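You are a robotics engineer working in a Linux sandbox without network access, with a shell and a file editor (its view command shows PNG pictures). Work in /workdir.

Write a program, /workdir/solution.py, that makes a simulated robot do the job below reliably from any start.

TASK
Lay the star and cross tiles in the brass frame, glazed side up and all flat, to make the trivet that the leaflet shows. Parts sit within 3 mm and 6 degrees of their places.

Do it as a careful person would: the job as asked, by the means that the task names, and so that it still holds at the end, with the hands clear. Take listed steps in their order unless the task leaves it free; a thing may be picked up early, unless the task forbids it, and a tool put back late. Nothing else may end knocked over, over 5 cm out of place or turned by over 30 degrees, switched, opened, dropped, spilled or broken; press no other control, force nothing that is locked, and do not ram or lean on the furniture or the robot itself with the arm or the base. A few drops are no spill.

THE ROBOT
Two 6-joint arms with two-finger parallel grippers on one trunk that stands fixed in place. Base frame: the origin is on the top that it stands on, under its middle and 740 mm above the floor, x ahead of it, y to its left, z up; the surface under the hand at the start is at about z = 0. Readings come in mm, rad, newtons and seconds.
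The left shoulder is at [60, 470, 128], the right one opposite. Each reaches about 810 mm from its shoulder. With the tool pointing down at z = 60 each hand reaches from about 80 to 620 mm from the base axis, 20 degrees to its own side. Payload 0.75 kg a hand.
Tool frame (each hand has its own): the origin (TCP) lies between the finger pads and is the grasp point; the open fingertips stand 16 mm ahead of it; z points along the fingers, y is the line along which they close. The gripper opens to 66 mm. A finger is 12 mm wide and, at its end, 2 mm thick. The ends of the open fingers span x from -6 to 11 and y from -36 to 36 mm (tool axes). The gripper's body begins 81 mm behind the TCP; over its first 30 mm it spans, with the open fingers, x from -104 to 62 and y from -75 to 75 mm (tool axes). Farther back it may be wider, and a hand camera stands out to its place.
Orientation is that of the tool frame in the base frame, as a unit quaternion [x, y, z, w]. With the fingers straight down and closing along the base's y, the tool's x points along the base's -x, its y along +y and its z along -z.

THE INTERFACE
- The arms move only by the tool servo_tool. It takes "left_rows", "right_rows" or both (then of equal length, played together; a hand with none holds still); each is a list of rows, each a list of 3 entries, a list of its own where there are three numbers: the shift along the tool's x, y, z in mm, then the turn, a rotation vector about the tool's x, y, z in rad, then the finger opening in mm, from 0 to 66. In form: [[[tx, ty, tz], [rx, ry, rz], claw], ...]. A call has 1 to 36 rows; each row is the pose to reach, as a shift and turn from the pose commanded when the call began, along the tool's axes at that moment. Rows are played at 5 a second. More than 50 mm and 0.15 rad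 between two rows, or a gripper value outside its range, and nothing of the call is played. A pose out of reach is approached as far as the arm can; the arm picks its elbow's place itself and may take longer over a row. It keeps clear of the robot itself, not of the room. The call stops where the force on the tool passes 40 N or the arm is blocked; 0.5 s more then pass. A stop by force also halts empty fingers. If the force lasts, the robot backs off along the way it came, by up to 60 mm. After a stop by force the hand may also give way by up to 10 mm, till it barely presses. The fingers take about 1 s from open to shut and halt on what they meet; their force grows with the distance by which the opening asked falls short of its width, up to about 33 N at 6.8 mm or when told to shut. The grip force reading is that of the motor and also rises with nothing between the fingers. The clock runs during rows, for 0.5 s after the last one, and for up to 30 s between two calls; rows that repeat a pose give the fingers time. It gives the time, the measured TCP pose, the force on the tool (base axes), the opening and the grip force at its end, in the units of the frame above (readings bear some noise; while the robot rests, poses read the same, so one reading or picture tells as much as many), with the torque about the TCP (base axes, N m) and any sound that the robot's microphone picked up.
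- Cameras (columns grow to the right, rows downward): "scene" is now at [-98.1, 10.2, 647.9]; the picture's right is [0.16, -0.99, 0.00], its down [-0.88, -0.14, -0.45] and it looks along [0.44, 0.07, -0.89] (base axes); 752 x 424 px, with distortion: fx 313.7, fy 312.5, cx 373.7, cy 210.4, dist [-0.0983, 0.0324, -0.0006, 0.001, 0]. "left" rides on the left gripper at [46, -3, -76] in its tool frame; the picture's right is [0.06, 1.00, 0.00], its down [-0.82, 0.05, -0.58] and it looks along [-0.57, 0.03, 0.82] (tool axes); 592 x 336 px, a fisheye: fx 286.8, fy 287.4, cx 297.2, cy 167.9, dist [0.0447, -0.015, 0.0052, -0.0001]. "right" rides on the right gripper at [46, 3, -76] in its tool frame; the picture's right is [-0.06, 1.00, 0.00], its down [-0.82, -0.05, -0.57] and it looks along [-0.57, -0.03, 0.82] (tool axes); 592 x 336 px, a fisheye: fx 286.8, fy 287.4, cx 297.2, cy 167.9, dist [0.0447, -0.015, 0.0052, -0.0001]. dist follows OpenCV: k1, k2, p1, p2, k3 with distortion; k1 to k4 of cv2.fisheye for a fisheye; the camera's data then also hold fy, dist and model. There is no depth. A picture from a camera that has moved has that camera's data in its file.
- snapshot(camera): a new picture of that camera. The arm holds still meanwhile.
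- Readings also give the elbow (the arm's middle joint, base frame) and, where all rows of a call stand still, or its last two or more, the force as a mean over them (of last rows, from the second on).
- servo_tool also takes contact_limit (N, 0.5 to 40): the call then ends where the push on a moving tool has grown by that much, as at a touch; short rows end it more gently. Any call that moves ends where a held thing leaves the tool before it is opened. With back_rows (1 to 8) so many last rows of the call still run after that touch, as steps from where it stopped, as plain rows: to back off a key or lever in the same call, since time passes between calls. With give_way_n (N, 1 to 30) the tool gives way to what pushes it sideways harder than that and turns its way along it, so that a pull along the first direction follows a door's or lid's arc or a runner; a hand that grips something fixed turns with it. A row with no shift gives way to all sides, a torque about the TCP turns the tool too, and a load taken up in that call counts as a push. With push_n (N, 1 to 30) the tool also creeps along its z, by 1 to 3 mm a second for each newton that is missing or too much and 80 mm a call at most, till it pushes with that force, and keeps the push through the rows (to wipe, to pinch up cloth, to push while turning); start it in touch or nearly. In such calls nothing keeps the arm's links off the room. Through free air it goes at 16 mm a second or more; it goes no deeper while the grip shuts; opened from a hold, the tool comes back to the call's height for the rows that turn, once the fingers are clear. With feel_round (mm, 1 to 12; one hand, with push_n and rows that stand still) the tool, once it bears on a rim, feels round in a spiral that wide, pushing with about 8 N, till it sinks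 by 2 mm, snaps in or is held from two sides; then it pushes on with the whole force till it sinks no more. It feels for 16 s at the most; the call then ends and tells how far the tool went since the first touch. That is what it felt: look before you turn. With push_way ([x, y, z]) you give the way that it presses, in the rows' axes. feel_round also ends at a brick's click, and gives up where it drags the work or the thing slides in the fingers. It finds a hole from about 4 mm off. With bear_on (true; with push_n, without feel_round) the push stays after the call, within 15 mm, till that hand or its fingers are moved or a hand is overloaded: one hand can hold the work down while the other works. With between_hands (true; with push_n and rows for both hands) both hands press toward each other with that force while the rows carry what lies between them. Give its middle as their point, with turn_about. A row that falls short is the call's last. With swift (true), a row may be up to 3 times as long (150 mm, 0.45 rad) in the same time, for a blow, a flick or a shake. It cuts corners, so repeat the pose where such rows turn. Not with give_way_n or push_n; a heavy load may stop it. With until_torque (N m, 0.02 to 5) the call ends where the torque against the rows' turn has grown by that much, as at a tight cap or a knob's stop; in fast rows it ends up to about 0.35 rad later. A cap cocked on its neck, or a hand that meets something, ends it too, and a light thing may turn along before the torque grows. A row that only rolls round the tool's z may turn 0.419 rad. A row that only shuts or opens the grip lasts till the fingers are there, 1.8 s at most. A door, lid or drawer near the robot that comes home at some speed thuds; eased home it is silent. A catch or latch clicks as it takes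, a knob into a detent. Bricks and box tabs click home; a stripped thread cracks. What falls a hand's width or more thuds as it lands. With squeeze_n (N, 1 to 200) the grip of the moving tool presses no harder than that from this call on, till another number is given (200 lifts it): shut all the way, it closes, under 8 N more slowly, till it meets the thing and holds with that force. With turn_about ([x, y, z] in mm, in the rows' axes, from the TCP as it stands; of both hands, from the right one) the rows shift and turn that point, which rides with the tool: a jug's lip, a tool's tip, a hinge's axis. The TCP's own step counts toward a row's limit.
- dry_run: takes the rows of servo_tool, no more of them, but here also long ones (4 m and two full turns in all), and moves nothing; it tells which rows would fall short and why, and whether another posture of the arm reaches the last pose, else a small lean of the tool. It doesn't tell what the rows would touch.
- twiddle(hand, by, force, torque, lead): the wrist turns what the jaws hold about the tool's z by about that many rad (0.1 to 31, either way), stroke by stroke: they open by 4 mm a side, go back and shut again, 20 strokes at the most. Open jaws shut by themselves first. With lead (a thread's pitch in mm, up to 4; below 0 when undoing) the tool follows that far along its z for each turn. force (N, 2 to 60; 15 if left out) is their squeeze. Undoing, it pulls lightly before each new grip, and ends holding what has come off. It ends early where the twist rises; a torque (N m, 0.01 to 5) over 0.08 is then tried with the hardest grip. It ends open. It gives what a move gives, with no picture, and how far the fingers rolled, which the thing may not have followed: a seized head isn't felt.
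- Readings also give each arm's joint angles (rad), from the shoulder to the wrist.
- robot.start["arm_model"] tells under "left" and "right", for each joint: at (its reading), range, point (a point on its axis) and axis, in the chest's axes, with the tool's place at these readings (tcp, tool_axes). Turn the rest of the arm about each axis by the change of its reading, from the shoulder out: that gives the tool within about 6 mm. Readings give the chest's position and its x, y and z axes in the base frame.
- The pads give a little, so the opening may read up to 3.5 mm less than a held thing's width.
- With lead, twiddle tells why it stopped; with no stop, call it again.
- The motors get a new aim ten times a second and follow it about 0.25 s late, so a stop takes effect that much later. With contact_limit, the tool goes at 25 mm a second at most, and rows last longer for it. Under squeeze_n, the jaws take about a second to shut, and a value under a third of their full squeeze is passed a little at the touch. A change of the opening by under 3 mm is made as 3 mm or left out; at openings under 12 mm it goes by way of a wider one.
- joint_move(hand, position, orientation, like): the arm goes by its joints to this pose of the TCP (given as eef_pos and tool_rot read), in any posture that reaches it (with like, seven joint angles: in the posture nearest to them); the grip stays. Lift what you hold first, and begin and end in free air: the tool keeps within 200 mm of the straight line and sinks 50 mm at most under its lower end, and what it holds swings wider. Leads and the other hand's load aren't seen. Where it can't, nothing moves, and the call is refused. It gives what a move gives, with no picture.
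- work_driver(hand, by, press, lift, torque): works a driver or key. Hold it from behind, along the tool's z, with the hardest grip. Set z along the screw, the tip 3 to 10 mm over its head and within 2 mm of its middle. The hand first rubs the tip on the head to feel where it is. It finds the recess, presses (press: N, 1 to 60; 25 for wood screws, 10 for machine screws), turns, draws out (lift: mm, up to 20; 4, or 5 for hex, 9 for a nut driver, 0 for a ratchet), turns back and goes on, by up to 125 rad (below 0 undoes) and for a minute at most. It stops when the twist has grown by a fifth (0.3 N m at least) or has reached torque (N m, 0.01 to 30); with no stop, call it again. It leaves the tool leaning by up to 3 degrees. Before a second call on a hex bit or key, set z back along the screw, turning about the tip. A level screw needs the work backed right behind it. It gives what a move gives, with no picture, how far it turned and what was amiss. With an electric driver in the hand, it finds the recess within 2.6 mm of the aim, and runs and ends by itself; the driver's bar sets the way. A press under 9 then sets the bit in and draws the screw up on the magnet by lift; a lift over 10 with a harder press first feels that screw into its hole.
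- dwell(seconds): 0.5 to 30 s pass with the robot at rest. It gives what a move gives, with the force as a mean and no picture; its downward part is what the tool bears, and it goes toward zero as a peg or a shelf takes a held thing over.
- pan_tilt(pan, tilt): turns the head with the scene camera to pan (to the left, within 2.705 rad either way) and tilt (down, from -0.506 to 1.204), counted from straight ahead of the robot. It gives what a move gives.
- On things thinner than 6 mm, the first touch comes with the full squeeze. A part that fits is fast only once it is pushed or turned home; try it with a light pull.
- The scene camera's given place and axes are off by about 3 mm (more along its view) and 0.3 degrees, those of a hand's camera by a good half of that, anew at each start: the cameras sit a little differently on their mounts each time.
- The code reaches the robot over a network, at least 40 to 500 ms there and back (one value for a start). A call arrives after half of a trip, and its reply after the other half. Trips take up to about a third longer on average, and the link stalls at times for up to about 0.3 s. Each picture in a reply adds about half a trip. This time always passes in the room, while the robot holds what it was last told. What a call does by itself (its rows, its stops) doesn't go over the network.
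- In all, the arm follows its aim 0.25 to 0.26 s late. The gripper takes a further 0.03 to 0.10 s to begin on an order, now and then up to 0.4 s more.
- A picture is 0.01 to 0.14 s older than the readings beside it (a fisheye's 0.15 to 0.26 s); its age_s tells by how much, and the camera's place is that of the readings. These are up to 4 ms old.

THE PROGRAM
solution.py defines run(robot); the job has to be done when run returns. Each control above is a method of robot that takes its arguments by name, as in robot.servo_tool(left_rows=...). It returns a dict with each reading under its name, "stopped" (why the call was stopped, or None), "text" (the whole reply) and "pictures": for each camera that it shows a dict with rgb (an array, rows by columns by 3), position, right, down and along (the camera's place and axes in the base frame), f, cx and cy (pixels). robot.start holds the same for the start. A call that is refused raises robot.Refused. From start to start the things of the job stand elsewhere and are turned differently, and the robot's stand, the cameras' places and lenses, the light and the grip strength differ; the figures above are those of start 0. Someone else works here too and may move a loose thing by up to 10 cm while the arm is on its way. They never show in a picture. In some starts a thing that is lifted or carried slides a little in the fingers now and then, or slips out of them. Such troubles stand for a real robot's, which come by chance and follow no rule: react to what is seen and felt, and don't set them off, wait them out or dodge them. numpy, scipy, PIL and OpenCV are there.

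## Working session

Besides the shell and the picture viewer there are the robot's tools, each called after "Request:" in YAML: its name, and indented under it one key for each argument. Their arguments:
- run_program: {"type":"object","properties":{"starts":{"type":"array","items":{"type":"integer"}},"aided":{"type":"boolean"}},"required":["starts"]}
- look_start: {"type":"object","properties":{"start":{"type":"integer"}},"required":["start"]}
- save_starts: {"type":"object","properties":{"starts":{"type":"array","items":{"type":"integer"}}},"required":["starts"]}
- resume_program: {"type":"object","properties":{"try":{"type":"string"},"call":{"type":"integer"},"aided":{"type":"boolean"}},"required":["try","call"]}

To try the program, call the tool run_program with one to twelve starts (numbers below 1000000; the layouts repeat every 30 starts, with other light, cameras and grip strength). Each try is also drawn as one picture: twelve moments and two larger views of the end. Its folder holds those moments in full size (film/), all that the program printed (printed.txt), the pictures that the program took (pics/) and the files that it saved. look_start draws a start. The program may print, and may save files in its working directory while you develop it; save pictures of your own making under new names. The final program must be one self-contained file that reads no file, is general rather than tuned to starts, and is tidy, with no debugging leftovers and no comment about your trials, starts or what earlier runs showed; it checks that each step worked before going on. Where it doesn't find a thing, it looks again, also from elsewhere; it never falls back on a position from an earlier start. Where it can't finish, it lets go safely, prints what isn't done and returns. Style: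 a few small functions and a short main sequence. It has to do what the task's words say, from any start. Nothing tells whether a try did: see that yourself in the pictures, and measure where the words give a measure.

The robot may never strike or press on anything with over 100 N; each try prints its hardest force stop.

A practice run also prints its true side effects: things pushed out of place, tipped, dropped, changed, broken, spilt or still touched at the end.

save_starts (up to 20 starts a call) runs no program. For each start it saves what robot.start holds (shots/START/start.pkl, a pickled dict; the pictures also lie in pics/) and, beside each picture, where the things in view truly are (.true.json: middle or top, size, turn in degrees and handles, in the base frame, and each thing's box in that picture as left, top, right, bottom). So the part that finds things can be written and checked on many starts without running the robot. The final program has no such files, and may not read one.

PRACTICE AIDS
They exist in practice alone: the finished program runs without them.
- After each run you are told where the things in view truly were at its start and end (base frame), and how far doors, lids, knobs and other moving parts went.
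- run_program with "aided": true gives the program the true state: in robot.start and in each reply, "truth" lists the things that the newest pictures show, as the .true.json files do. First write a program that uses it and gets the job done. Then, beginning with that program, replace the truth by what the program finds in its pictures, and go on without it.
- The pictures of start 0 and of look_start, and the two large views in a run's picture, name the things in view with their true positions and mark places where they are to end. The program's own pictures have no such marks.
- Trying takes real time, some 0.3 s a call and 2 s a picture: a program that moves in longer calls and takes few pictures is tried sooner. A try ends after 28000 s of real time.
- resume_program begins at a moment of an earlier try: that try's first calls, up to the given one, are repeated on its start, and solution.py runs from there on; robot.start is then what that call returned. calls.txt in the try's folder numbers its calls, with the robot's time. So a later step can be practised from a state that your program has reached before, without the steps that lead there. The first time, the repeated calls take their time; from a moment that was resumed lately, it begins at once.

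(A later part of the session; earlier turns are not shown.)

```bash
cd /workdir && cat src/b_shapes.py src/c_view.py
```

```text
# ---------------------------------------------------------------- the parts

PITCH = 66.0                    # from one star's middle to the next
THICK = 14.0
PAINT = {name: np.array(rgb, float) for name, rgb in dict(
    black=(35, 33, 33), teal=(55, 175, 180), navy=(25, 55, 70), blue=(40, 60, 160),
    white=(225, 220, 210), yellow=(215, 185, 75), rust=(160, 95, 45),
    clay=(190, 170, 140)).items()}
EDGE = np.dtype([("point", float, 3), ("along", float, 3), ("inward", float, 3),
                 ("faces", float, (2, 3)), ("hue", float, 3), ("line", bool), ("tag", int)])


def stroke(a, b, inward, faces, hue=(0, 0, 0), line=False, step=1.5, tag=0):
    """Samples of one straight edge. hue is the change of colour toward inward, where known."""
    a, b = np.array(a, float), np.array(b, float)
    count = max(1, round(np.linalg.norm(b - a) / step))
    edge = np.zeros(count, EDGE)
    edge["point"] = a + np.outer((np.arange(count) + 0.5) / count, b - a)
    edge["along"] = (b - a) / count
    edge["inward"], edge["faces"], edge["line"], edge["tag"] = inward, faces, line, tag
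    edge["hue"] = unit(np.array(hue, float))
    return edge


def sides(outline, z):
    """Ends and outward normal of each side of a counter-clockwise outline at height z."""
    points = np.c_[outline, np.full(len(outline), z)]
    return [(a, b, unit(np.cross(b - a, Z))) for a, b in zip(points, np.roll(points, -1, 0))]


def inset(outline, by):
    after = np.array([normal[:2] for _, _, normal in sides(outline, 0)])
    before = np.roll(after, 1, 0)
    return outline - by * (before + after) / (1 + (before * after).sum(1))[:, None]


def spun(points, count):
    return [np.array(points) @ turn(Z, 360 * k / count)[:2, :2].T for k in range(count)]


def dot(x, y, radius):
    return np.vstack(spun([(radius, 0)], max(6, round(4 * radius)))) + (x, y)


def petal(start, end, half_width):
    along = np.linspace(-1, 1, round((end - start) / 2))
    half = np.c_[(start + end) / 2 + along * (end - start) / 2, -half_width * (1 - along ** 2) ** 0.75]
    return np.vstack([half[:-1], half[:0:-1] * (1, -1)])


class Tile:
    """A prism, glazed on its upper half, with its origin at half its thickness."""

    def __init__(self, name, outline, folds, glaze, border, border_inset, motifs, gap=0.6, glaze_z=0.0):
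        self.name, self.folds, self.glaze = name, folds, glaze
        self.outline = inset(np.array(outline, float), gap)
        self.radius = np.linalg.norm(self.outline, axis=1).max()
        self.corners = np.array([a for z in (-THICK / 2, THICK / 2) for a, _, _ in sides(self.outline, z)])
        up, edges = Z * THICK, []
        walls = sides(self.outline, -THICK / 2)
        for (a, b, normal), (_, _, before) in zip(walls, walls[-1:] + walls):
            edges.append(stroke(a, b, Z, (-Z, normal), tag=1))
            edges.append(stroke(a + up, b + up, -normal, (Z, normal), tag=2))
            edges.append(stroke(a + up / 2+Z*glaze_z, b + up / 2+Z*glaze_z, Z, (normal, normal), PAINT[glaze] - PAINT["clay"], tag=3))
            if np.cross(before, normal)[2] > 0:
                edges.append(stroke(a, a + up, b - a, (before, normal), tag=4))
        for a, b, normal in sides(inset(self.outline, border_inset), THICK / 2):
            edges.append(stroke(a, b, -normal, (Z, Z), PAINT[border] - PAINT[glaze], line=True, tag=5))
        for k,(figures, paint, ground) in enumerate(motifs):
          for figure in figures:
            for a, b, normal in sides(figure, THICK / 2):
                edges.append(stroke(a, b, -normal, (Z, Z), PAINT[paint] - PAINT[ground], tag=6+k))
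        self.edges = np.concatenate(edges)

    def shown(self, points, eye):
        """Which points of the surface the prism itself doesn't hide from the eye."""
        ray = eye - points
        rise = np.where(np.abs(ray[:, 2]) < 1e-6, 1e-6, ray[:, 2])
        leave = (np.sign(rise) * THICK / 2 - points[:, 2]) / rise
        side = np.roll(self.outline, -1, 0) - self.outline
        gap = self.outline[None] - points[:, None, :2]
        across = ray[:, :1] * side[:, 1] - ray[:, 1:2] * side[:, 0] + 1e-9
        t = (gap[..., 0] * side[:, 1] - gap[..., 1] * side[:, 0]) / across
        s = (gap[..., 0] * ray[:, 1:2] - gap[..., 1] * ray[:, :1]) / across
        return ~((t > 1e-3) & (t < leave[:, None]) & (s > 0) & (s < 1)).any(1)


def make_tiles(r=PITCH / 2):
    w = r * (1 - 0.5 ** 0.5)                    # half the width of a cross's arm
    arm = [(w, -w), (r - w, -w), (r, 0), (r - w, w)]
    star = np.vstack(spun([(r, 0), (r - w, w)], 8))
    cross = np.vstack(spun(arm, 4))
    edge = np.array([(-r, 0), (r, 0), (r - w, w), (w, w), (w, r - w), (0, r), (-w, r - w), (-w, w), (w - r, w)])
    corner = np.array([(0, 0), (r, 0), (r - w, w), (w, w), (w, r - w), (0, r)])

    def flower(ground, outer, inner):
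        return [(spun(petal(7.2, 24.5, 3.9), 8), outer, ground), (spun(petal(11, 20.5, 1.7), 8), inner, outer),
                ([dot(0, 0, 5.9)], outer, ground), ([dot(0, 0, 3.4)], inner, outer),
                (spun(dot(16.45, 6.8, 1.5), 8), inner, ground)]

    edge_motifs = [([spun(petal(8.8, 25.9, 3.7), 4)[1] - (0, w)], "navy", "teal"),
                   ([dot(9.3 * k, 5.1 - w, 1.35) for k in range(-2, 3)], "navy", "teal")]
    corner_motifs = [([dot(4.85 + x - w, 4.85 + y - w, 1.35) for x, y in
                       ((0, 0), (7.1, 0), (14.2, 0), (0, 7.1), (0, 14.2))], "yellow", "black")]
    cross_motifs = [(spun(petal(5.3, 25.5, 3.7), 4), "blue", "yellow"), ([dot(0, 0, 3)], "white", "yellow")]
    return {tile.name: tile for tile in (
        Tile("corner", corner - w, 1, "black", "yellow", 1.7, corner_motifs),
        Tile("edge", edge - (0, w), 1, "teal", "navy", 2.1, edge_motifs),
        Tile("blue star", star, 8, "blue", "white", 1.9, flower("blue", "white", "yellow")),
        Tile("white star", star, 8, "white", "rust", 1.9, flower("white", "rust", "blue")),
        Tile("cross", cross, 4, "yellow", "blue", 2.2, cross_motifs))}


TILES = make_tiles()


class Fingers:
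    """The fingers' silhouette at an opening, in the tool frame."""
    TIP = np.array([3.4, 0, 16])                # the middle between the fingertips

    def __init__(self, gap):
        edges, self.hulls = [], []
        for side in (-1, 1):
            def at(*points):
                return (np.array(points, float) + (0, gap / 2, 0)) * (1, side, 1)
            front, back, rim, ridge, heel = at((8.31, -0.08, 16), (-1.52, -0.08, 16.1), (8.31, 1.94, 16),
                                               (12.41, 11.3, -5), (-16.47, 4.07, -25))
            for a, b, inward, step in ((front - X, back + X, side * Y, 0.5), (rim + (ridge - rim) / 20, ridge, -X, 1),
                                       (back + (heel - back) / 20, heel, side * Y, 1.5)):
                edges.append(stroke(a, b, inward, (-Z, -Z), (-1, -1, -1), step=step))
            self.hulls.append(np.vstack([rim, front, back, at((-31, 8, -65), (-5, 45, -65), (20.2, 29.2, -45))]))
            self.hulls.append(at((28, 4.5, -45), (10, 4.5, -45), (-10, 6, -68), (-10, 36, -68), (28, 33, -47)))
        self.edges = np.concatenate(edges)

    @staticmethod
    def shown(points, eye):
        return np.ones(len(points), bool)


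# ---------------------------------------------------------------- pictures

class View:
    """A picture with its lens and its place."""

    def __init__(self, picture, place=None):
        self.rgb = np.asarray(picture["rgb"], np.float32)
        self.focal = np.array([picture["f"], picture["fy"]])
        self.centre = np.array([picture["cx"], picture["cy"]])
        self.dist, self.fisheye = picture["dist"], picture["model"] == "fisheye"
        axes = Rotation.from_matrix(np.c_[picture["right"], picture["down"], picture["along"]])
        self.place = pose(picture["position"], axes.as_matrix()) if place is None else place
        self.clear = np.ones(self.rgb.shape[:2], np.uint8)      # 0 where something is in the way

    def project(self, points):
        x, y, z = np.moveaxis((points - self.place[:3, 3]) @ self.place[:3, :3], -1, 0)
        if self.fisheye:
            radius = np.hypot(x, y) + 1e-9
            off = np.minimum(np.arctan2(radius, z), 1.6)
            scale = off * np.polyval([*self.dist[::-1], 1], off ** 2) / radius
            return np.stack([x * scale, y * scale], -1) * self.focal + self.centre
        x, y = x / np.maximum(z, 1), y / np.maximum(z, 1)
        k1, k2, p1, p2, k3 = self.dist
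        r2 = x * x + y * y
        scale = np.polyval([k3, k2, k1, 1], r2)
        return np.stack([x * scale + 2 * p1 * x * y + p2 * (r2 + 2 * x * x),
                         y * scale + 2 * p2 * x * y + p1 * (r2 + 2 * y * y)], -1) * self.focal + self.centre

    def colours(self, pixels):
        return cv2.remap(self.rgb, pixels.astype(np.float32), None, cv2.INTER_LINEAR,
                         borderMode=cv2.BORDER_REPLICATE)

    def sees(self, pixels):
        height, width = self.clear.shape
        u, v = np.moveaxis(np.clip(pixels, -1, 9999).round().astype(int), -1, 0)
        inside = (u > 1) & (v > 1) & (u < width - 2) & (v < height - 2)
        return inside & (self.clear[v.clip(0, height - 1), u.clip(0, width - 1)] > 0)


class Outline:
    """The edges of a shape at a pose as they should appear in a view."""

    def __init__(self, view, shape, T, min_facing=0.12):
        eye = apply(inv(T), view.place[:3, 3])
        edges = shape.edges
        facing = np.einsum("nij,nj->ni", edges["faces"], unit(eye - edges["point"])).max(1)
        edges = edges[facing > min_facing]
        edges = edges[shape.shown(edges["point"], eye)]
        points = apply(T, edges["point"])
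        pixels = view.project(points)
        seen = view.sees(pixels)
        self.edges, self.points, self.pixels = edges[seen], points[seen], pixels[seen]
        slope = (view.project(self.points[:, None] + 0.1 * np.eye(3)) - self.pixels[:, None]) / 0.1
        along = np.einsum("ni,nij->nj", self.edges["along"] @ T[:3, :3].T, slope)
        inward = np.einsum("ni,nij->nj", self.edges["inward"] @ T[:3, :3].T, slope)
        self.length, self.along = np.linalg.norm(along, axis=1), unit(along)
        normal = self.along[:, ::-1] * (1, -1)
        self.normal = normal * np.where((normal * inward).sum(1) < 0, -1, 1)[:, None]
        self.slope = np.einsum("nij,nj->ni", slope, self.normal)    # pixels across the edge for each mm

    def search(self, view, reach):
        """How far each edge lies from its place in the picture (pixels), and how clearly it shows."""
        steps = np.arange(-2 * reach - 4, 2 * reach + 5) / 2
        path = self.pixels[:, None] + steps[:, None] * self.normal[:, None]
        strip = sum(view.colours(path + k * self.along[:, None]) for k in (-1, 0, 1)) / 3
        rise = (strip[:, 4:-2] + strip[:, 5:-1] - strip[:, 2:-4] - strip[:, 1:-5]) / 4
        ridge = (2 * strip[:, 3:-3] - strip[:, 6:] - strip[:, :-6]) / 3
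        change = np.where(self.edges["line"][:, None, None], ridge, rise)
        hue = self.edges["hue"]
        answer = np.where(hue.any(1)[:, None], np.einsum("nsc,nc->ns", change, hue), np.linalg.norm(change, axis=2))
        before, here, after = answer[:, :-2], answer[:, 1:-1], answer[:, 2:]
        steps = steps[4:-4]
        peaks = np.where((here >= before) & (here > after) & (here > 0), here, 0)
        rows, best = np.arange(len(hue)), np.argmax(np.sqrt(peaks) * np.exp(-(steps / reach) ** 2), 1)
        before, here, after = before[rows, best], here[rows, best], after[rows, best]
        offset = steps[best] + np.clip(0.25 * (before - after) / (before - 2 * here + after - 1e-6), -0.25, 0.25)
        strength = peaks[rows, best] * view.sees(self.pixels + offset[:, None] * self.normal)
        return offset, np.clip((strength - 3) / 9, 0, 1)


def fit(view, shape, T, reaches=(6, 4, 3, 2, 2), prior=None, slack=(20, 20, 20, 0.5, 0.5, 0.5)):
    """Moves a pose till the shape's edges lie on the picture's, held to prior within slack (mm, rad)."""
    prior, stiffness = T if prior is None else prior, np.diag(1 / np.square(slack))
    for reach in reaches:
        outline = Outline(view, shape, T)
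        if len(outline.edges) < 8:
            break
        offset, clarity = outline.search(view, reach)
        rates = np.c_[outline.slope, np.cross(outline.points - T[:3, 3], outline.slope)]
        back = np.r_[prior[:3, 3] - T[:3, 3], rotvec(prior @ inv(T))]
        step = np.zeros(6)
        for spread in (1, 0.5, 0.25, 0.2):
            weights = clarity / (1 + ((offset - rates @ step) / (spread * reach)) ** 2) ** 2
            weighted = rates.T * weights
            step = np.linalg.solve(weighted @ rates + stiffness, weighted @ offset + stiffness @ back)
        T = pose(T[:3, 3] + step[:3], twist(step)[:3, :3] @ T[:3, :3])
    return T


def support(view, shape, T):
    """The share of a shape's expected edges that the picture shows, and their length in pixels."""
    outline = Outline(view, shape, T)
    if len(outline.edges) < 8:
        return 0.0, 0.0
    offset, clarity = outline.search(view, 2)
    total = outline.length.sum()
    return (clarity * np.exp(-(offset / 1.0) ** 2)) @ outline.length / total, total


def cover(view, polygons, margin):
    """Marks what lies behind these polygons (in space) as out of sight."""
    hidden = np.zeros_like(view.clear)
    for polygon in polygons:
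        border = np.linspace(polygon, np.roll(polygon, -1, 0), 6, endpoint=False, axis=1).reshape(-1, 3)
        cv2.fillPoly(hidden, [view.project(border).round().astype(np.int32)], 1)
    view.clear = view.clear & (1 - cv2.dilate(hidden, cv2.getStructuringElement(cv2.MORPH_ELLIPSE, (2 * margin + 1,) * 2)))
```

```bash
cd /workdir && cat dev.py kin.py solution.py mont.py
```

```text
import pickle,sys,glob,os,time
for f in sorted(glob.glob('/workdir/src/[a-y]_*.py')): exec(compile(open(f).read(),f,'exec'))
np.set_printoptions(precision=2,suppress=True,linewidth=200)
def rd(h,r): return pose(r[h+'_eef_pos'],Rotation.from_quat(r[h+'_tool_rot']).as_matrix())
def campose(p):
    return pose(p['position'],Rotation.from_matrix(np.array([p['right'],p['down'],p['along']]).T).as_matrix())
def snaps(path):
    D=pickle.load(open(path,'rb'));S=[];last={}
    for e in D['log']:
        if e['kind']!='snap': last[e['hand']]=e; continue
        p=list(e['r']['pictures'].values())[0]; h=e['hand']
        if h!='scene': S.append(dict(h=h,pic=p,r=last[h]['r'],cmd=last[h]['cmd'],gap=last[h]['r'][h+'_finger_gap'],tile=e.get('tile')))
    return S,D['truth']
def overlay(view,items,centre=None,half=110,z=3,clear=False):
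    im=np.clip(view.rgb[:,:,::-1],0,255).astype(np.uint8).copy()
    if clear: im[view.clear==0]=im[view.clear==0]//2+np.array([60,0,60],np.uint8)
    if centre is None: x0=y0=0; sub=im
    else:
        x0,y0=int(centre[0])-half,int(centre[1])-half
        sub=cv2.copyMakeBorder(im,600,600,600,600,cv2.BORDER_CONSTANT)[y0+600:y0+600+2*half,x0+600:x0+600+2*half]
    sub=cv2.resize(sub,None,fx=z,fy=z,interpolation=cv2.INTER_CUBIC)
    for sh,T in items:
        o=Outline(view,sh,T)
        if len(o.edges)<1: continue
        off,cl=o.search(view,2)
        for p,f,c in zip(o.pixels,off,cl):
            u=((p-(x0,y0)+.5)*z-.5)*16
            cv2.circle(sub,(int(u[0]),int(u[1])),12,(0,255,0) if c>.3 and abs(f)<.8 else (0,0,255),-1,cv2.LINE_AA,4)
    return sub
def grid(ims,cols,out):
    h=max(i.shape[0] for i in ims); w=max(i.shape[1] for i in ims); rows=(len(ims)+cols-1)//cols
    M=np.zeros((rows*h,cols*w,3),np.uint8)
    for k,i in enumerate(ims): M[k//cols*h:k//cols*h+i.shape[0],k%cols*w:k%cols*w+i.shape[1]]=i
    cv2.imwrite(out,M)
def label(im,s,y=14): cv2.putText(im,s,(3,y),0,0.45,(0,0,0),3); cv2.putText(im,s,(3,y),0,0.45,(255,255,255),1); return im
KIND={'black corner tile':'corner','teal edge tile':'edge','blue star tile':'blue star','white star tile':'white star','yellow cross tile':'cross'}
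def truepose(t):
    sh=TILES[KIND[t['name']]]; mid=(sh.outline.max(0)+sh.outline.min(0))/2
    return pose(t['centre'])@turn(Z,t['yaw'])@shift(-mid[0],-mid[1])
def paramfit(build,p0,obs,sig,iters=6,reaches=None,slack=(20,20,20,.5,.5,.5),verbose=True):
    """obs: list of dict(views=[(view,key)],T=pose); build(p,key)->shape"""
    p=np.array(p0,float);n=len(p);sig=np.broadcast_to(sig,n)
    for it in range(iters):
        reach=reaches[it] if reaches else 2
        H=np.diag(1/sig**2);g=(np.array(p0)-p)/sig**2;back=[];res=[];cache={}
        for o in obs:
            T=o['T'];Jp=[];Jx=[];r=[];w=[]
            for v,key in o['views']:
                if key not in cache:
                    sh=build(p,key); sh.edges['tag']=np.arange(len(sh.edges))
                    cache[key]=sh,np.stack([(build(p+1e-5*e,key).edges['point']-sh.edges['point'])/1e-5 for e in np.eye(n)],-1)
                sh,dP=cache[key];ol=Outline(v,sh,T)
                if len(ol.edges)<8: continue
                off,cl=ol.search(v,reach)
                Jp.append(np.einsum('ni,nik->nk',ol.slope@T[:3,:3],dP[ol.edges['tag']]));Jx.append(np.c_[ol.slope,np.cross(ol.points-T[:3,3],ol.slope)])
                r.append(off);w.append(cl/(1+(off/(0.4*reach))**2)**2)
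            Jp,Jx,r,w=np.vstack(Jp),np.vstack(Jx),np.concatenate(r),np.concatenate(w)
            S=np.diag(1/np.square(slack));P=o.get('prior',T);b=np.r_[P[:3,3]-T[:3,3],rotvec(P@inv(T))]
            A=np.linalg.inv((Jx.T*w)@Jx+S);B=(Jx.T*w)@Jp;c=(Jx.T*w)@r+S@b
            H=H+(Jp.T*w)@Jp-B.T@A@B;g=g+(Jp.T*w)@r-B.T@A@c;back.append((A,B,c));res.append(np.sqrt(w@r**2/w.sum()))
        dp=np.linalg.solve(H,g);p+=dp
        for o,(A,B,c) in zip(obs,back):
            st=A@(c-B@dp);T=o['T'];o['T']=pose(T[:3,3]+st[:3],twist(st)[:3,:3]@T[:3,:3])
    if verbose: print('rms',np.mean(res).round(3),'\n p',p,'\n sd',np.sqrt(np.diag(np.linalg.inv(H))))
    return p
MOUNT0={'left':twist([46.44,-2.85,-76.19,-.48988,-.46076,1.45911]),'right':twist([46.55,2.84,-76.15,-.46799,-.49781,1.57491])}
def rays(view,px):
    u=cv2.fisheye.undistortPoints(np.array(px,float).reshape(-1,1,2),np.array([[view.focal[0],0,view.centre[0]],[0,view.focal[1],view.centre[1]],[0,0,1]]),np.array(view.dist)).reshape(-1,2)
    return unit(np.c_[u,np.ones(len(u))])@view.place[:3,:3].T
def mount_of(st,h,pic=None):
    pic=pic or pickle.load(open(f'/workdir/shots/{st}/start.pkl','rb'))['pictures'][h]
    return inv(fit(View(pic,MOUNT0[h]),Fingers(66),np.eye(4),(16,12,8,5,3,2,2),slack=(2,2,2,.002,.002,.002)))@MOUNT0[h]
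def views(path,st):
    S,truth=snaps(path);M={h:mount_of(st,h) for h in('left','right')}
    for s in S:
        tool=campose(s['pic'])@inv(MOUNT0[s['h']]);v=View(s['pic'],tool@M[s['h']])
        cover(v,[apply(tool,p) for p in Fingers(s['gap']).hulls],3);s['v']=v;s['tool']=tool
    return S,truth
import numpy as np
from scipy.spatial.transform import Rotation as Rot
def rx(a): c,s=np.cos(a),np.sin(a); return np.array([[1,0,0],[0,c,-s],[0,s,c]])
def ry(a): c,s=np.cos(a),np.sin(a); return np.array([[c,0,s],[0,1,0],[-s,0,c]])
def rz(a): c,s=np.cos(a),np.sin(a); return np.array([[c,-s,0],[s,c,0],[0,0,1]])
SH={'left':np.array([60,470,127.9]),'right':np.array([60,-470,127.9])}
SG={'left':np.array([-1,1,1,-1,1,-1]),'right':np.ones(6)}
def fk(h,q):
    R=rz(q[0])@ry(q[1]); p=SH[h]+R@[60,0,300]
    R=R@ry(q[2]); p=p+R@[0,0,300]
    R=R@rz(q[3])@ry(q[4])@rz(q[5])
    return p+R@[0,0,199.75],R
def ik(h,p,R):
    w=p-R[:,2]*199.75-SH[h]; q0=np.arctan2(w[1],w[0]); r=np.hypot(w[0],w[1]); d=np.hypot(r,w[2]); U=np.hypot(60,300)
    a=np.arccos(np.clip((U*U+d*d-9e4)/(2*U*d),-1,1)); b=np.pi-np.arccos(np.clip((U*U+9e4-d*d)/(600*U),-1,1))
    off=np.arctan2(60,300); q1=np.arctan2(r,w[2])-a-off; q2=b+off
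    M=(rz(q0)@ry(q1+q2)).T@R
    return np.array([q0,q1,q2,np.arctan2(M[1,2],M[0,2]),np.arccos(M[2,2]),np.arctan2(M[2,1],-M[2,0])])
def jq(h,r): return np.array(r[h+'_joint angles'])[[0,1,3,4,5,6]]*SG[h]
def rpose(h,r): return np.array(r[h+'_eef_pos']),Rot.from_quat(r[h+'_tool_rot']).as_matrix()
import numpy as np, pickle
from scipy.spatial.transform import Rotation as Rot
DOWN=np.diag([-1.,1,-1])
def Rz(a): return Rot.from_euler('z',a,degrees=True).as_matrix()
def Ry(a): return Rot.from_euler('y',a,degrees=True).as_matrix()
def run(robot):
    log=[]; cmd={}; truth=robot.start['truth']; cur=[None]
    def rec(kind,h,r):
        log.append(dict(kind=kind,hand=h,cmd=cmd.get(h),tile=cur[0],r={k:v for k,v in r.items() if k not in('text','truth')}))
    def jm(h,p,R):
        try: r=robot.joint_move(hand=h,position=[float(x) for x in p],orientation=Rot.from_matrix(R).as_quat().tolist())
        except robot.Refused as e: return False
        cmd[h]=(np.array(p,float),R); rec('jm',h,r); return True
    def snap(c): r=robot.snapshot(camera=c); rec('snap',c,r); return r
    jm('left',[300,470,230],DOWN); jm('right',[300,-470,230],DOWN)
    robot.pan_tilt(pan=0,tilt=1.0); truth=snap('scene')['truth']
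    F=[t for t in truth if 'frame' in t['name']][0]
    for h,s in (('left',1),('right',-1)):
        cur[0]=None; snap(h)
        if jm(h,[290,s*270,200],DOWN): snap(h)
        for t in truth+[F]:
            if 'tile' not in t['name'] and t is not F or (s*t['centre'][1]<0 and t is not F): continue
            if t is F and cur[0] is F: continue
            if t is F and truth.index(F)==0 and cur[0] is None: continue
            cur[0]=t; c=np.array(t['centre']); y0=np.degrees(np.arctan2(c[1]-s*470,c[0]-60))
            odd=t['tilt']>45
            for dy,z in ((0,95),)+(((70,85),(-70,75)) if odd else ()):
                R=Rz(y0+dy)@Ry(-8 if t is F else 0)@DOWN
                if jm(h,np.r_[c[:2],z+(40 if t is F else 0)]+R[:,0]*8,R): snap(h)
        jm(h,[300,s*400,230],DOWN)
    pickle.dump(dict(log=log,truth=truth),open('log.pkl','wb'))
import sys,cv2,numpy as np
# usage: mont.py out scale cols files...
out,sc,cols=sys.argv[1],float(sys.argv[2]),int(sys.argv[3])
ims=[]
for f in sys.argv[4:]:
    im=cv2.imread(f); im=cv2.resize(im,None,fx=sc,fy=sc,interpolation=cv2.INTER_CUBIC if sc>=1 else cv2.INTER_AREA)
    cv2.putText(im,f.split('/')[-1],(3,14),0,0.5,(0,0,255),1); ims.append(im)
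h=max(i.shape[0] for i in ims); w=max(i.shape[1] for i in ims)
rows=(len(ims)+cols-1)//cols
M=np.zeros((rows*h,cols*w,3),np.uint8)
for k,i in enumerate(ims): M[k//cols*h:k//cols*h+i.shape[0],k%cols*w:k%cols*w+i.shape[1]]=i
cv2.imwrite(out,M)
```

View /workdir/start0/pics/000_scene.png

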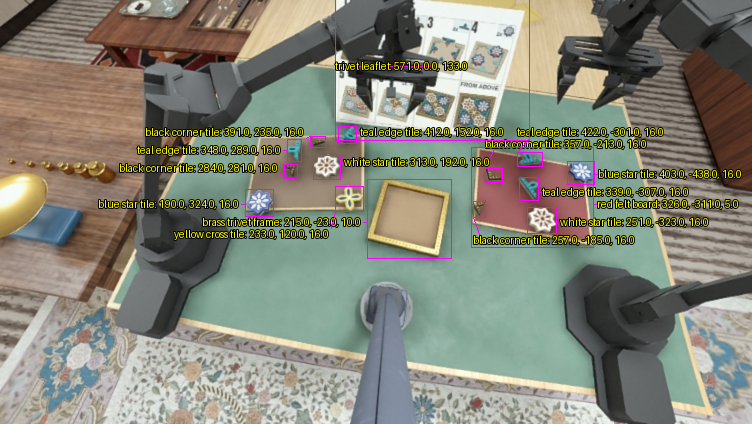

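```bash
cd /workdir && ls runs runs/007_start1 runs/007_start1/pics | head -80; ls v; python3 -c "
import json
d=json.load(open('shots/1/pics/'+[f for f in __import__('os').listdir('shots/1/pics') if 'scene' in f and 'true' in f][0]))
for t in d if isinstance(d,list) else d['things']: print(t)
"
```

```text
runs:
002_start1
004_start0
005_start0
006_start0
006_start23
007_start1
007_start11
007_start15
007_start19
007_start22
007_start26
007_start29
007_start3
007_start7
007_start8

runs/007_start1:
calls.txt
film
film.png
log.pkl
pics
printed.txt
solution.py

runs/007_start1/pics:
000_left.json
000_left.png
000_right.json
000_right.png
000_scene.json
000_scene.png
004_scene.json
004_scene.png
005_left.json
005_left.png
007_left.json
007_left.png
009_left.json
009_left.png
011_left.json
011_left.png
014_left.json
014_left.png
016_left.json
016_left.png
018_left.json
018_left.png
020_left.json
020_left.png
023_left.json
023_left.png
025_left.json
025_left.png
027_right.json
027_right.png
030_right.json
030_right.png
032_right.json
032_right.png
034_right.json
034_right.png
036_right.json
036_right.png
039_right.json
039_right.png
041_right.json
041_right.png
043_right.json
043_right.png
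046_right.json
046_right.png
048_right.json
048_right.png
050_right.json
050_right.png
a.png
b.png
g0.png
g1.png
g2.png
g3.png
g4.png
{'name': 'brass trivet frame', 'centre': [245.0, -26.0, 10.0], 'size': [160.0, 160.0, 19.0], 'yaw': -7.0, 'tilt': 0, 'foot_top_z': [0.0, 19.0], 'box': [342, 221, 421, 294]}
{'name': 'black corner tile', 'centre': [374.0, 362.0, 16.0], 'size': [31.0, 31.0, 14.0], 'yaw': -96.0, 'tilt': 0, 'foot_top_z': [9.0, 23.0], 'box': [215, 203, 228, 216]}
{'name': 'teal edge tile', 'centre': [168.0, 330.0, 16.0], 'size': [64.0, 32.0, 14.0], 'yaw': 113.0, 'tilt': 0, 'foot_top_z': [9.0, 23.0], 'box': [199, 276, 230, 296]}
{'name': 'blue star tile', 'centre': [278.0, 365.0, 16.0], 'size': [65.0, 65.0, 14.0], 'yaw': 56.0, 'tilt': 0, 'foot_top_z': [9.0, 23.0], 'box': [197, 231, 227, 257]}
{'name': 'black corner tile', 'centre': [258.0, -396.0, 16.0], 'size': [31.0, 31.0, 14.0], 'yaw': -122.0, 'tilt': 0, 'foot_top_z': [9.0, 23.0], 'box': [535, 236, 551, 254]}
{'name': 'teal edge tile', 'centre': [406.0, -261.0, 16.0], 'size': [64.0, 32.0, 14.0], 'yaw': -101.0, 'tilt': 0, 'foot_top_z': [9.0, 23.0], 'box': [461, 188, 488, 202]}
{'name': 'white star tile', 'centre': [215.0, 249.0, 16.0], 'size': [65.0, 65.0, 14.0], 'yaw': -79.0, 'tilt': 0, 'foot_top_z': [9.0, 23.0], 'box': [241, 254, 272, 283]}
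{'name': 'black corner tile', 'centre': [387.0, 252.0, 13.0], 'size': [31.0, 31.0, 14.0], 'yaw': 82.0, 'tilt': 29, 'foot_top_z': [-1.0, 27.0], 'box': [265, 200, 277, 210]}
{'name': 'teal edge tile', 'centre': [312.0, 221.0, 16.0], 'size': [64.0, 32.0, 14.0], 'yaw': 22.0, 'tilt': 0, 'foot_top_z': [9.0, 23.0], 'box': [269, 217, 286, 239]}
{'name': 'blue star tile', 'centre': [172.0, -179.0, 13.0], 'size': [65.0, 65.0, 14.0], 'yaw': 120.0, 'tilt': 13, 'foot_top_z': [-3.0, 30.0], 'box': [442, 269, 473, 300]}
{'name': 'black corner tile', 'centre': [332.0, -395.0, 16.0], 'size': [31.0, 31.0, 14.0], 'yaw': -47.0, 'tilt': 0, 'foot_top_z': [9.0, 23.0], 'box': [526, 217, 544, 227]}
{'name': 'teal edge tile', 'centre': [429.0, -427.0, 16.0], 'size': [64.0, 32.0, 14.0], 'yaw': 94.0, 'tilt': 90, 'foot_top_z': [0.0, 32.0], 'box': [521, 182, 544, 194]}
{'name': 'white star tile', 'centre': [243.0, -281.0, 16.0], 'size': [65.0, 65.0, 14.0], 'yaw': 10.0, 'tilt': 0, 'foot_top_z': [9.0, 23.0], 'box': [484, 239, 512, 266]}
{'name': 'yellow cross tile', 'centre': [206.0, 132.0, 16.0], 'size': [65.0, 65.0, 14.0], 'yaw': -94.0, 'tilt': 0, 'foot_top_z': [9.0, 23.0], 'box': [294, 257, 325, 286]}
{'name': 'brown felt board', 'centre': [267.0, 252.0, 5.0], 'size': [280.0, 220.0, 9.0], 'yaw': -86.0, 'tilt': 0, 'foot_top_z': [0.0, 9.0], 'box': [189, 207, 323, 302]}
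{'name': 'red felt board', 'centre': [295.0, -285.0, 5.0], 'size': [280.0, 220.0, 9.0], 'yaw': -90.0, 'tilt': 0, 'foot_top_z': [0.0, 9.0], 'box': [428, 196, 565, 281]}
```

```bash
cd /workdir && python3 mont.py v/a.png 1 2 runs/007_start{1,3,7,8,11,15}/pics/004_scene.png && python3 mont.py v/b.png 0.8 3 runs/007_start1/pics/0{05,07,09,11,14,16,25}_left.png runs/007_start1/pics/0{27,30,32,41,43}_right.png
```

```text
[ WARN:0@0.018] global loadsave.cpp:275 findDecoder imread_('runs/007_start3/pics/004_scene.png'): can't open/read file: check file path/integrity
Traceback (most recent call last):
  File "/workdir/mont.py", line 6, in <module>
    im=cv2.imread(f); im=cv2.resize(im,None,fx=sc,fy=sc,interpolation=cv2.INTER_CUBIC if sc>=1 else cv2.INTER_AREA)
                         ~~~~~~~~~~^^^^^^^^^^^^^^^^^^^^^^^^^^^^^^^^^^^^^^^^^^^^^^^^^^^^^^^^^^^^^^^^^^^^^^^^^^^^^^^^
cv2.error: OpenCV(4.12.0) /io/opencv/modules/imgproc/src/resize.cpp:4208: error: (-215:Assertion failed) !ssize.empty() in function 'resize'
```

View /workdir/v/a.png

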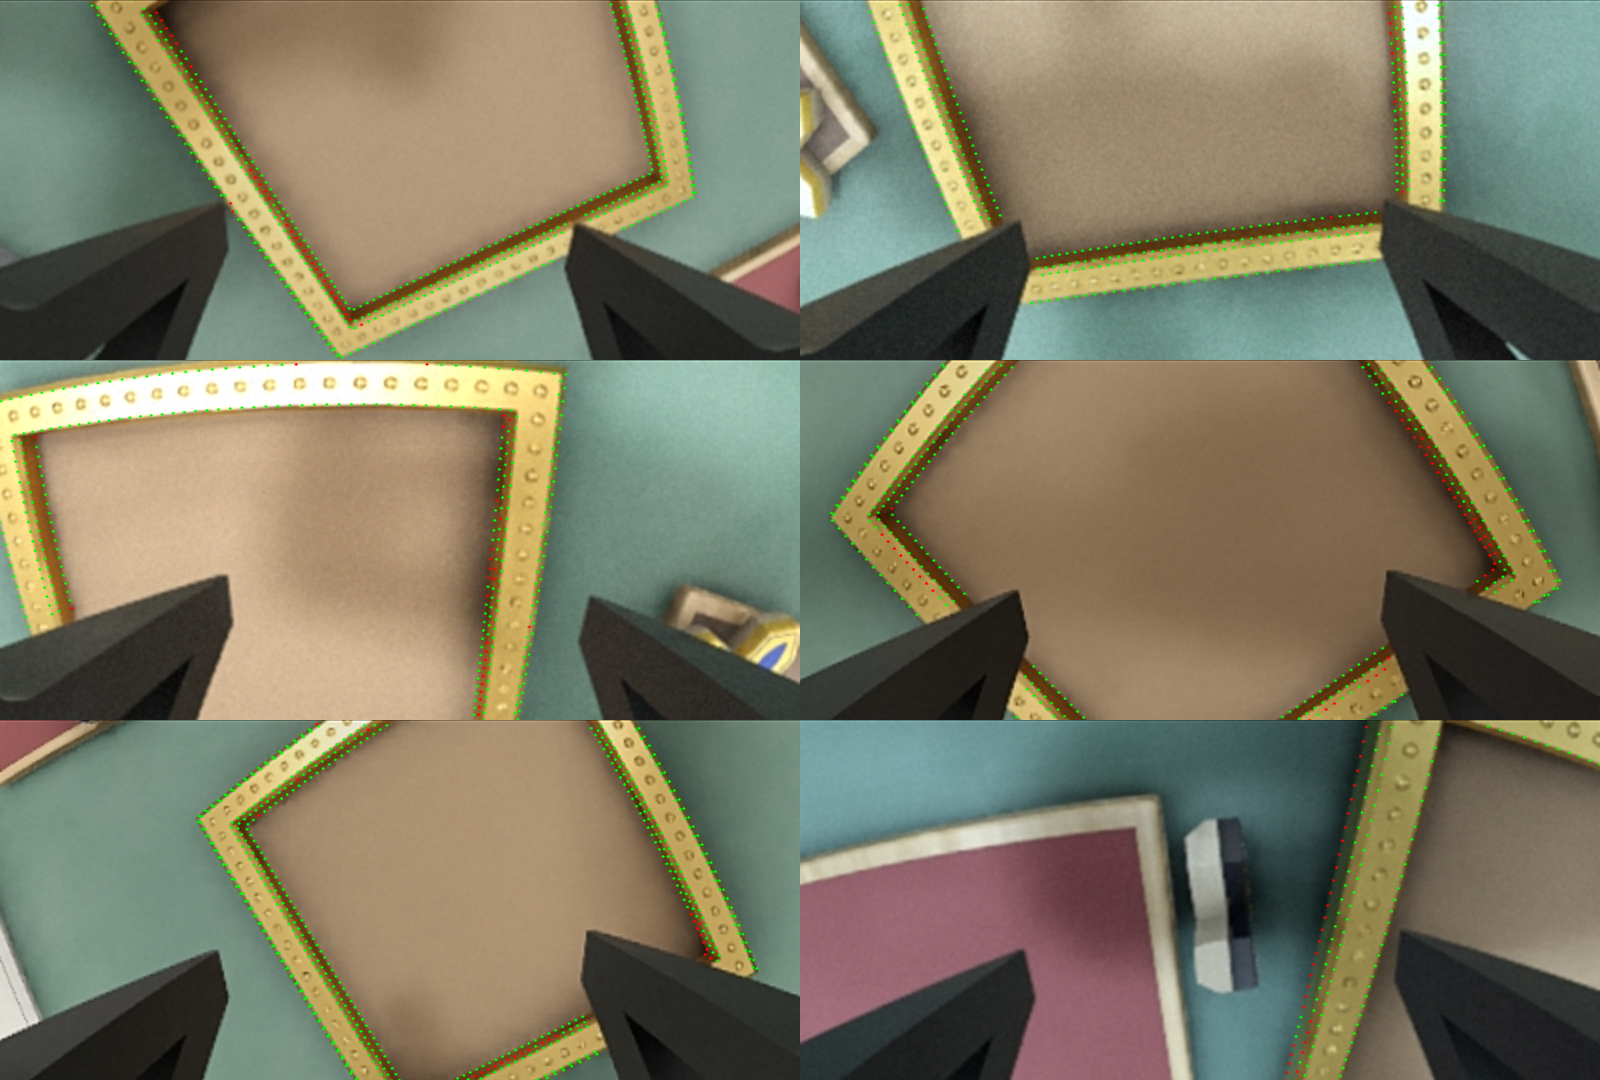

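View /workdir/v/b.png

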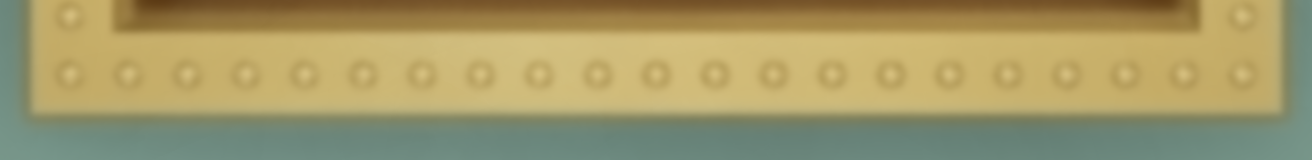

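```bash
cd /workdir && python3 mont.py v/a.png 1 2 $(for s in 1 3 7 8 11 15; do ls runs/007_start$s/pics/*_scene.png | tail -1; done) && python3 mont.py v/b.png 0.8 3 runs/007_start1/pics/0{05,07,09,11,14,16,25}_left.png runs/007_start1/pics/0{27,30,32,41,43}_right.png
```

```text
(no output)
```

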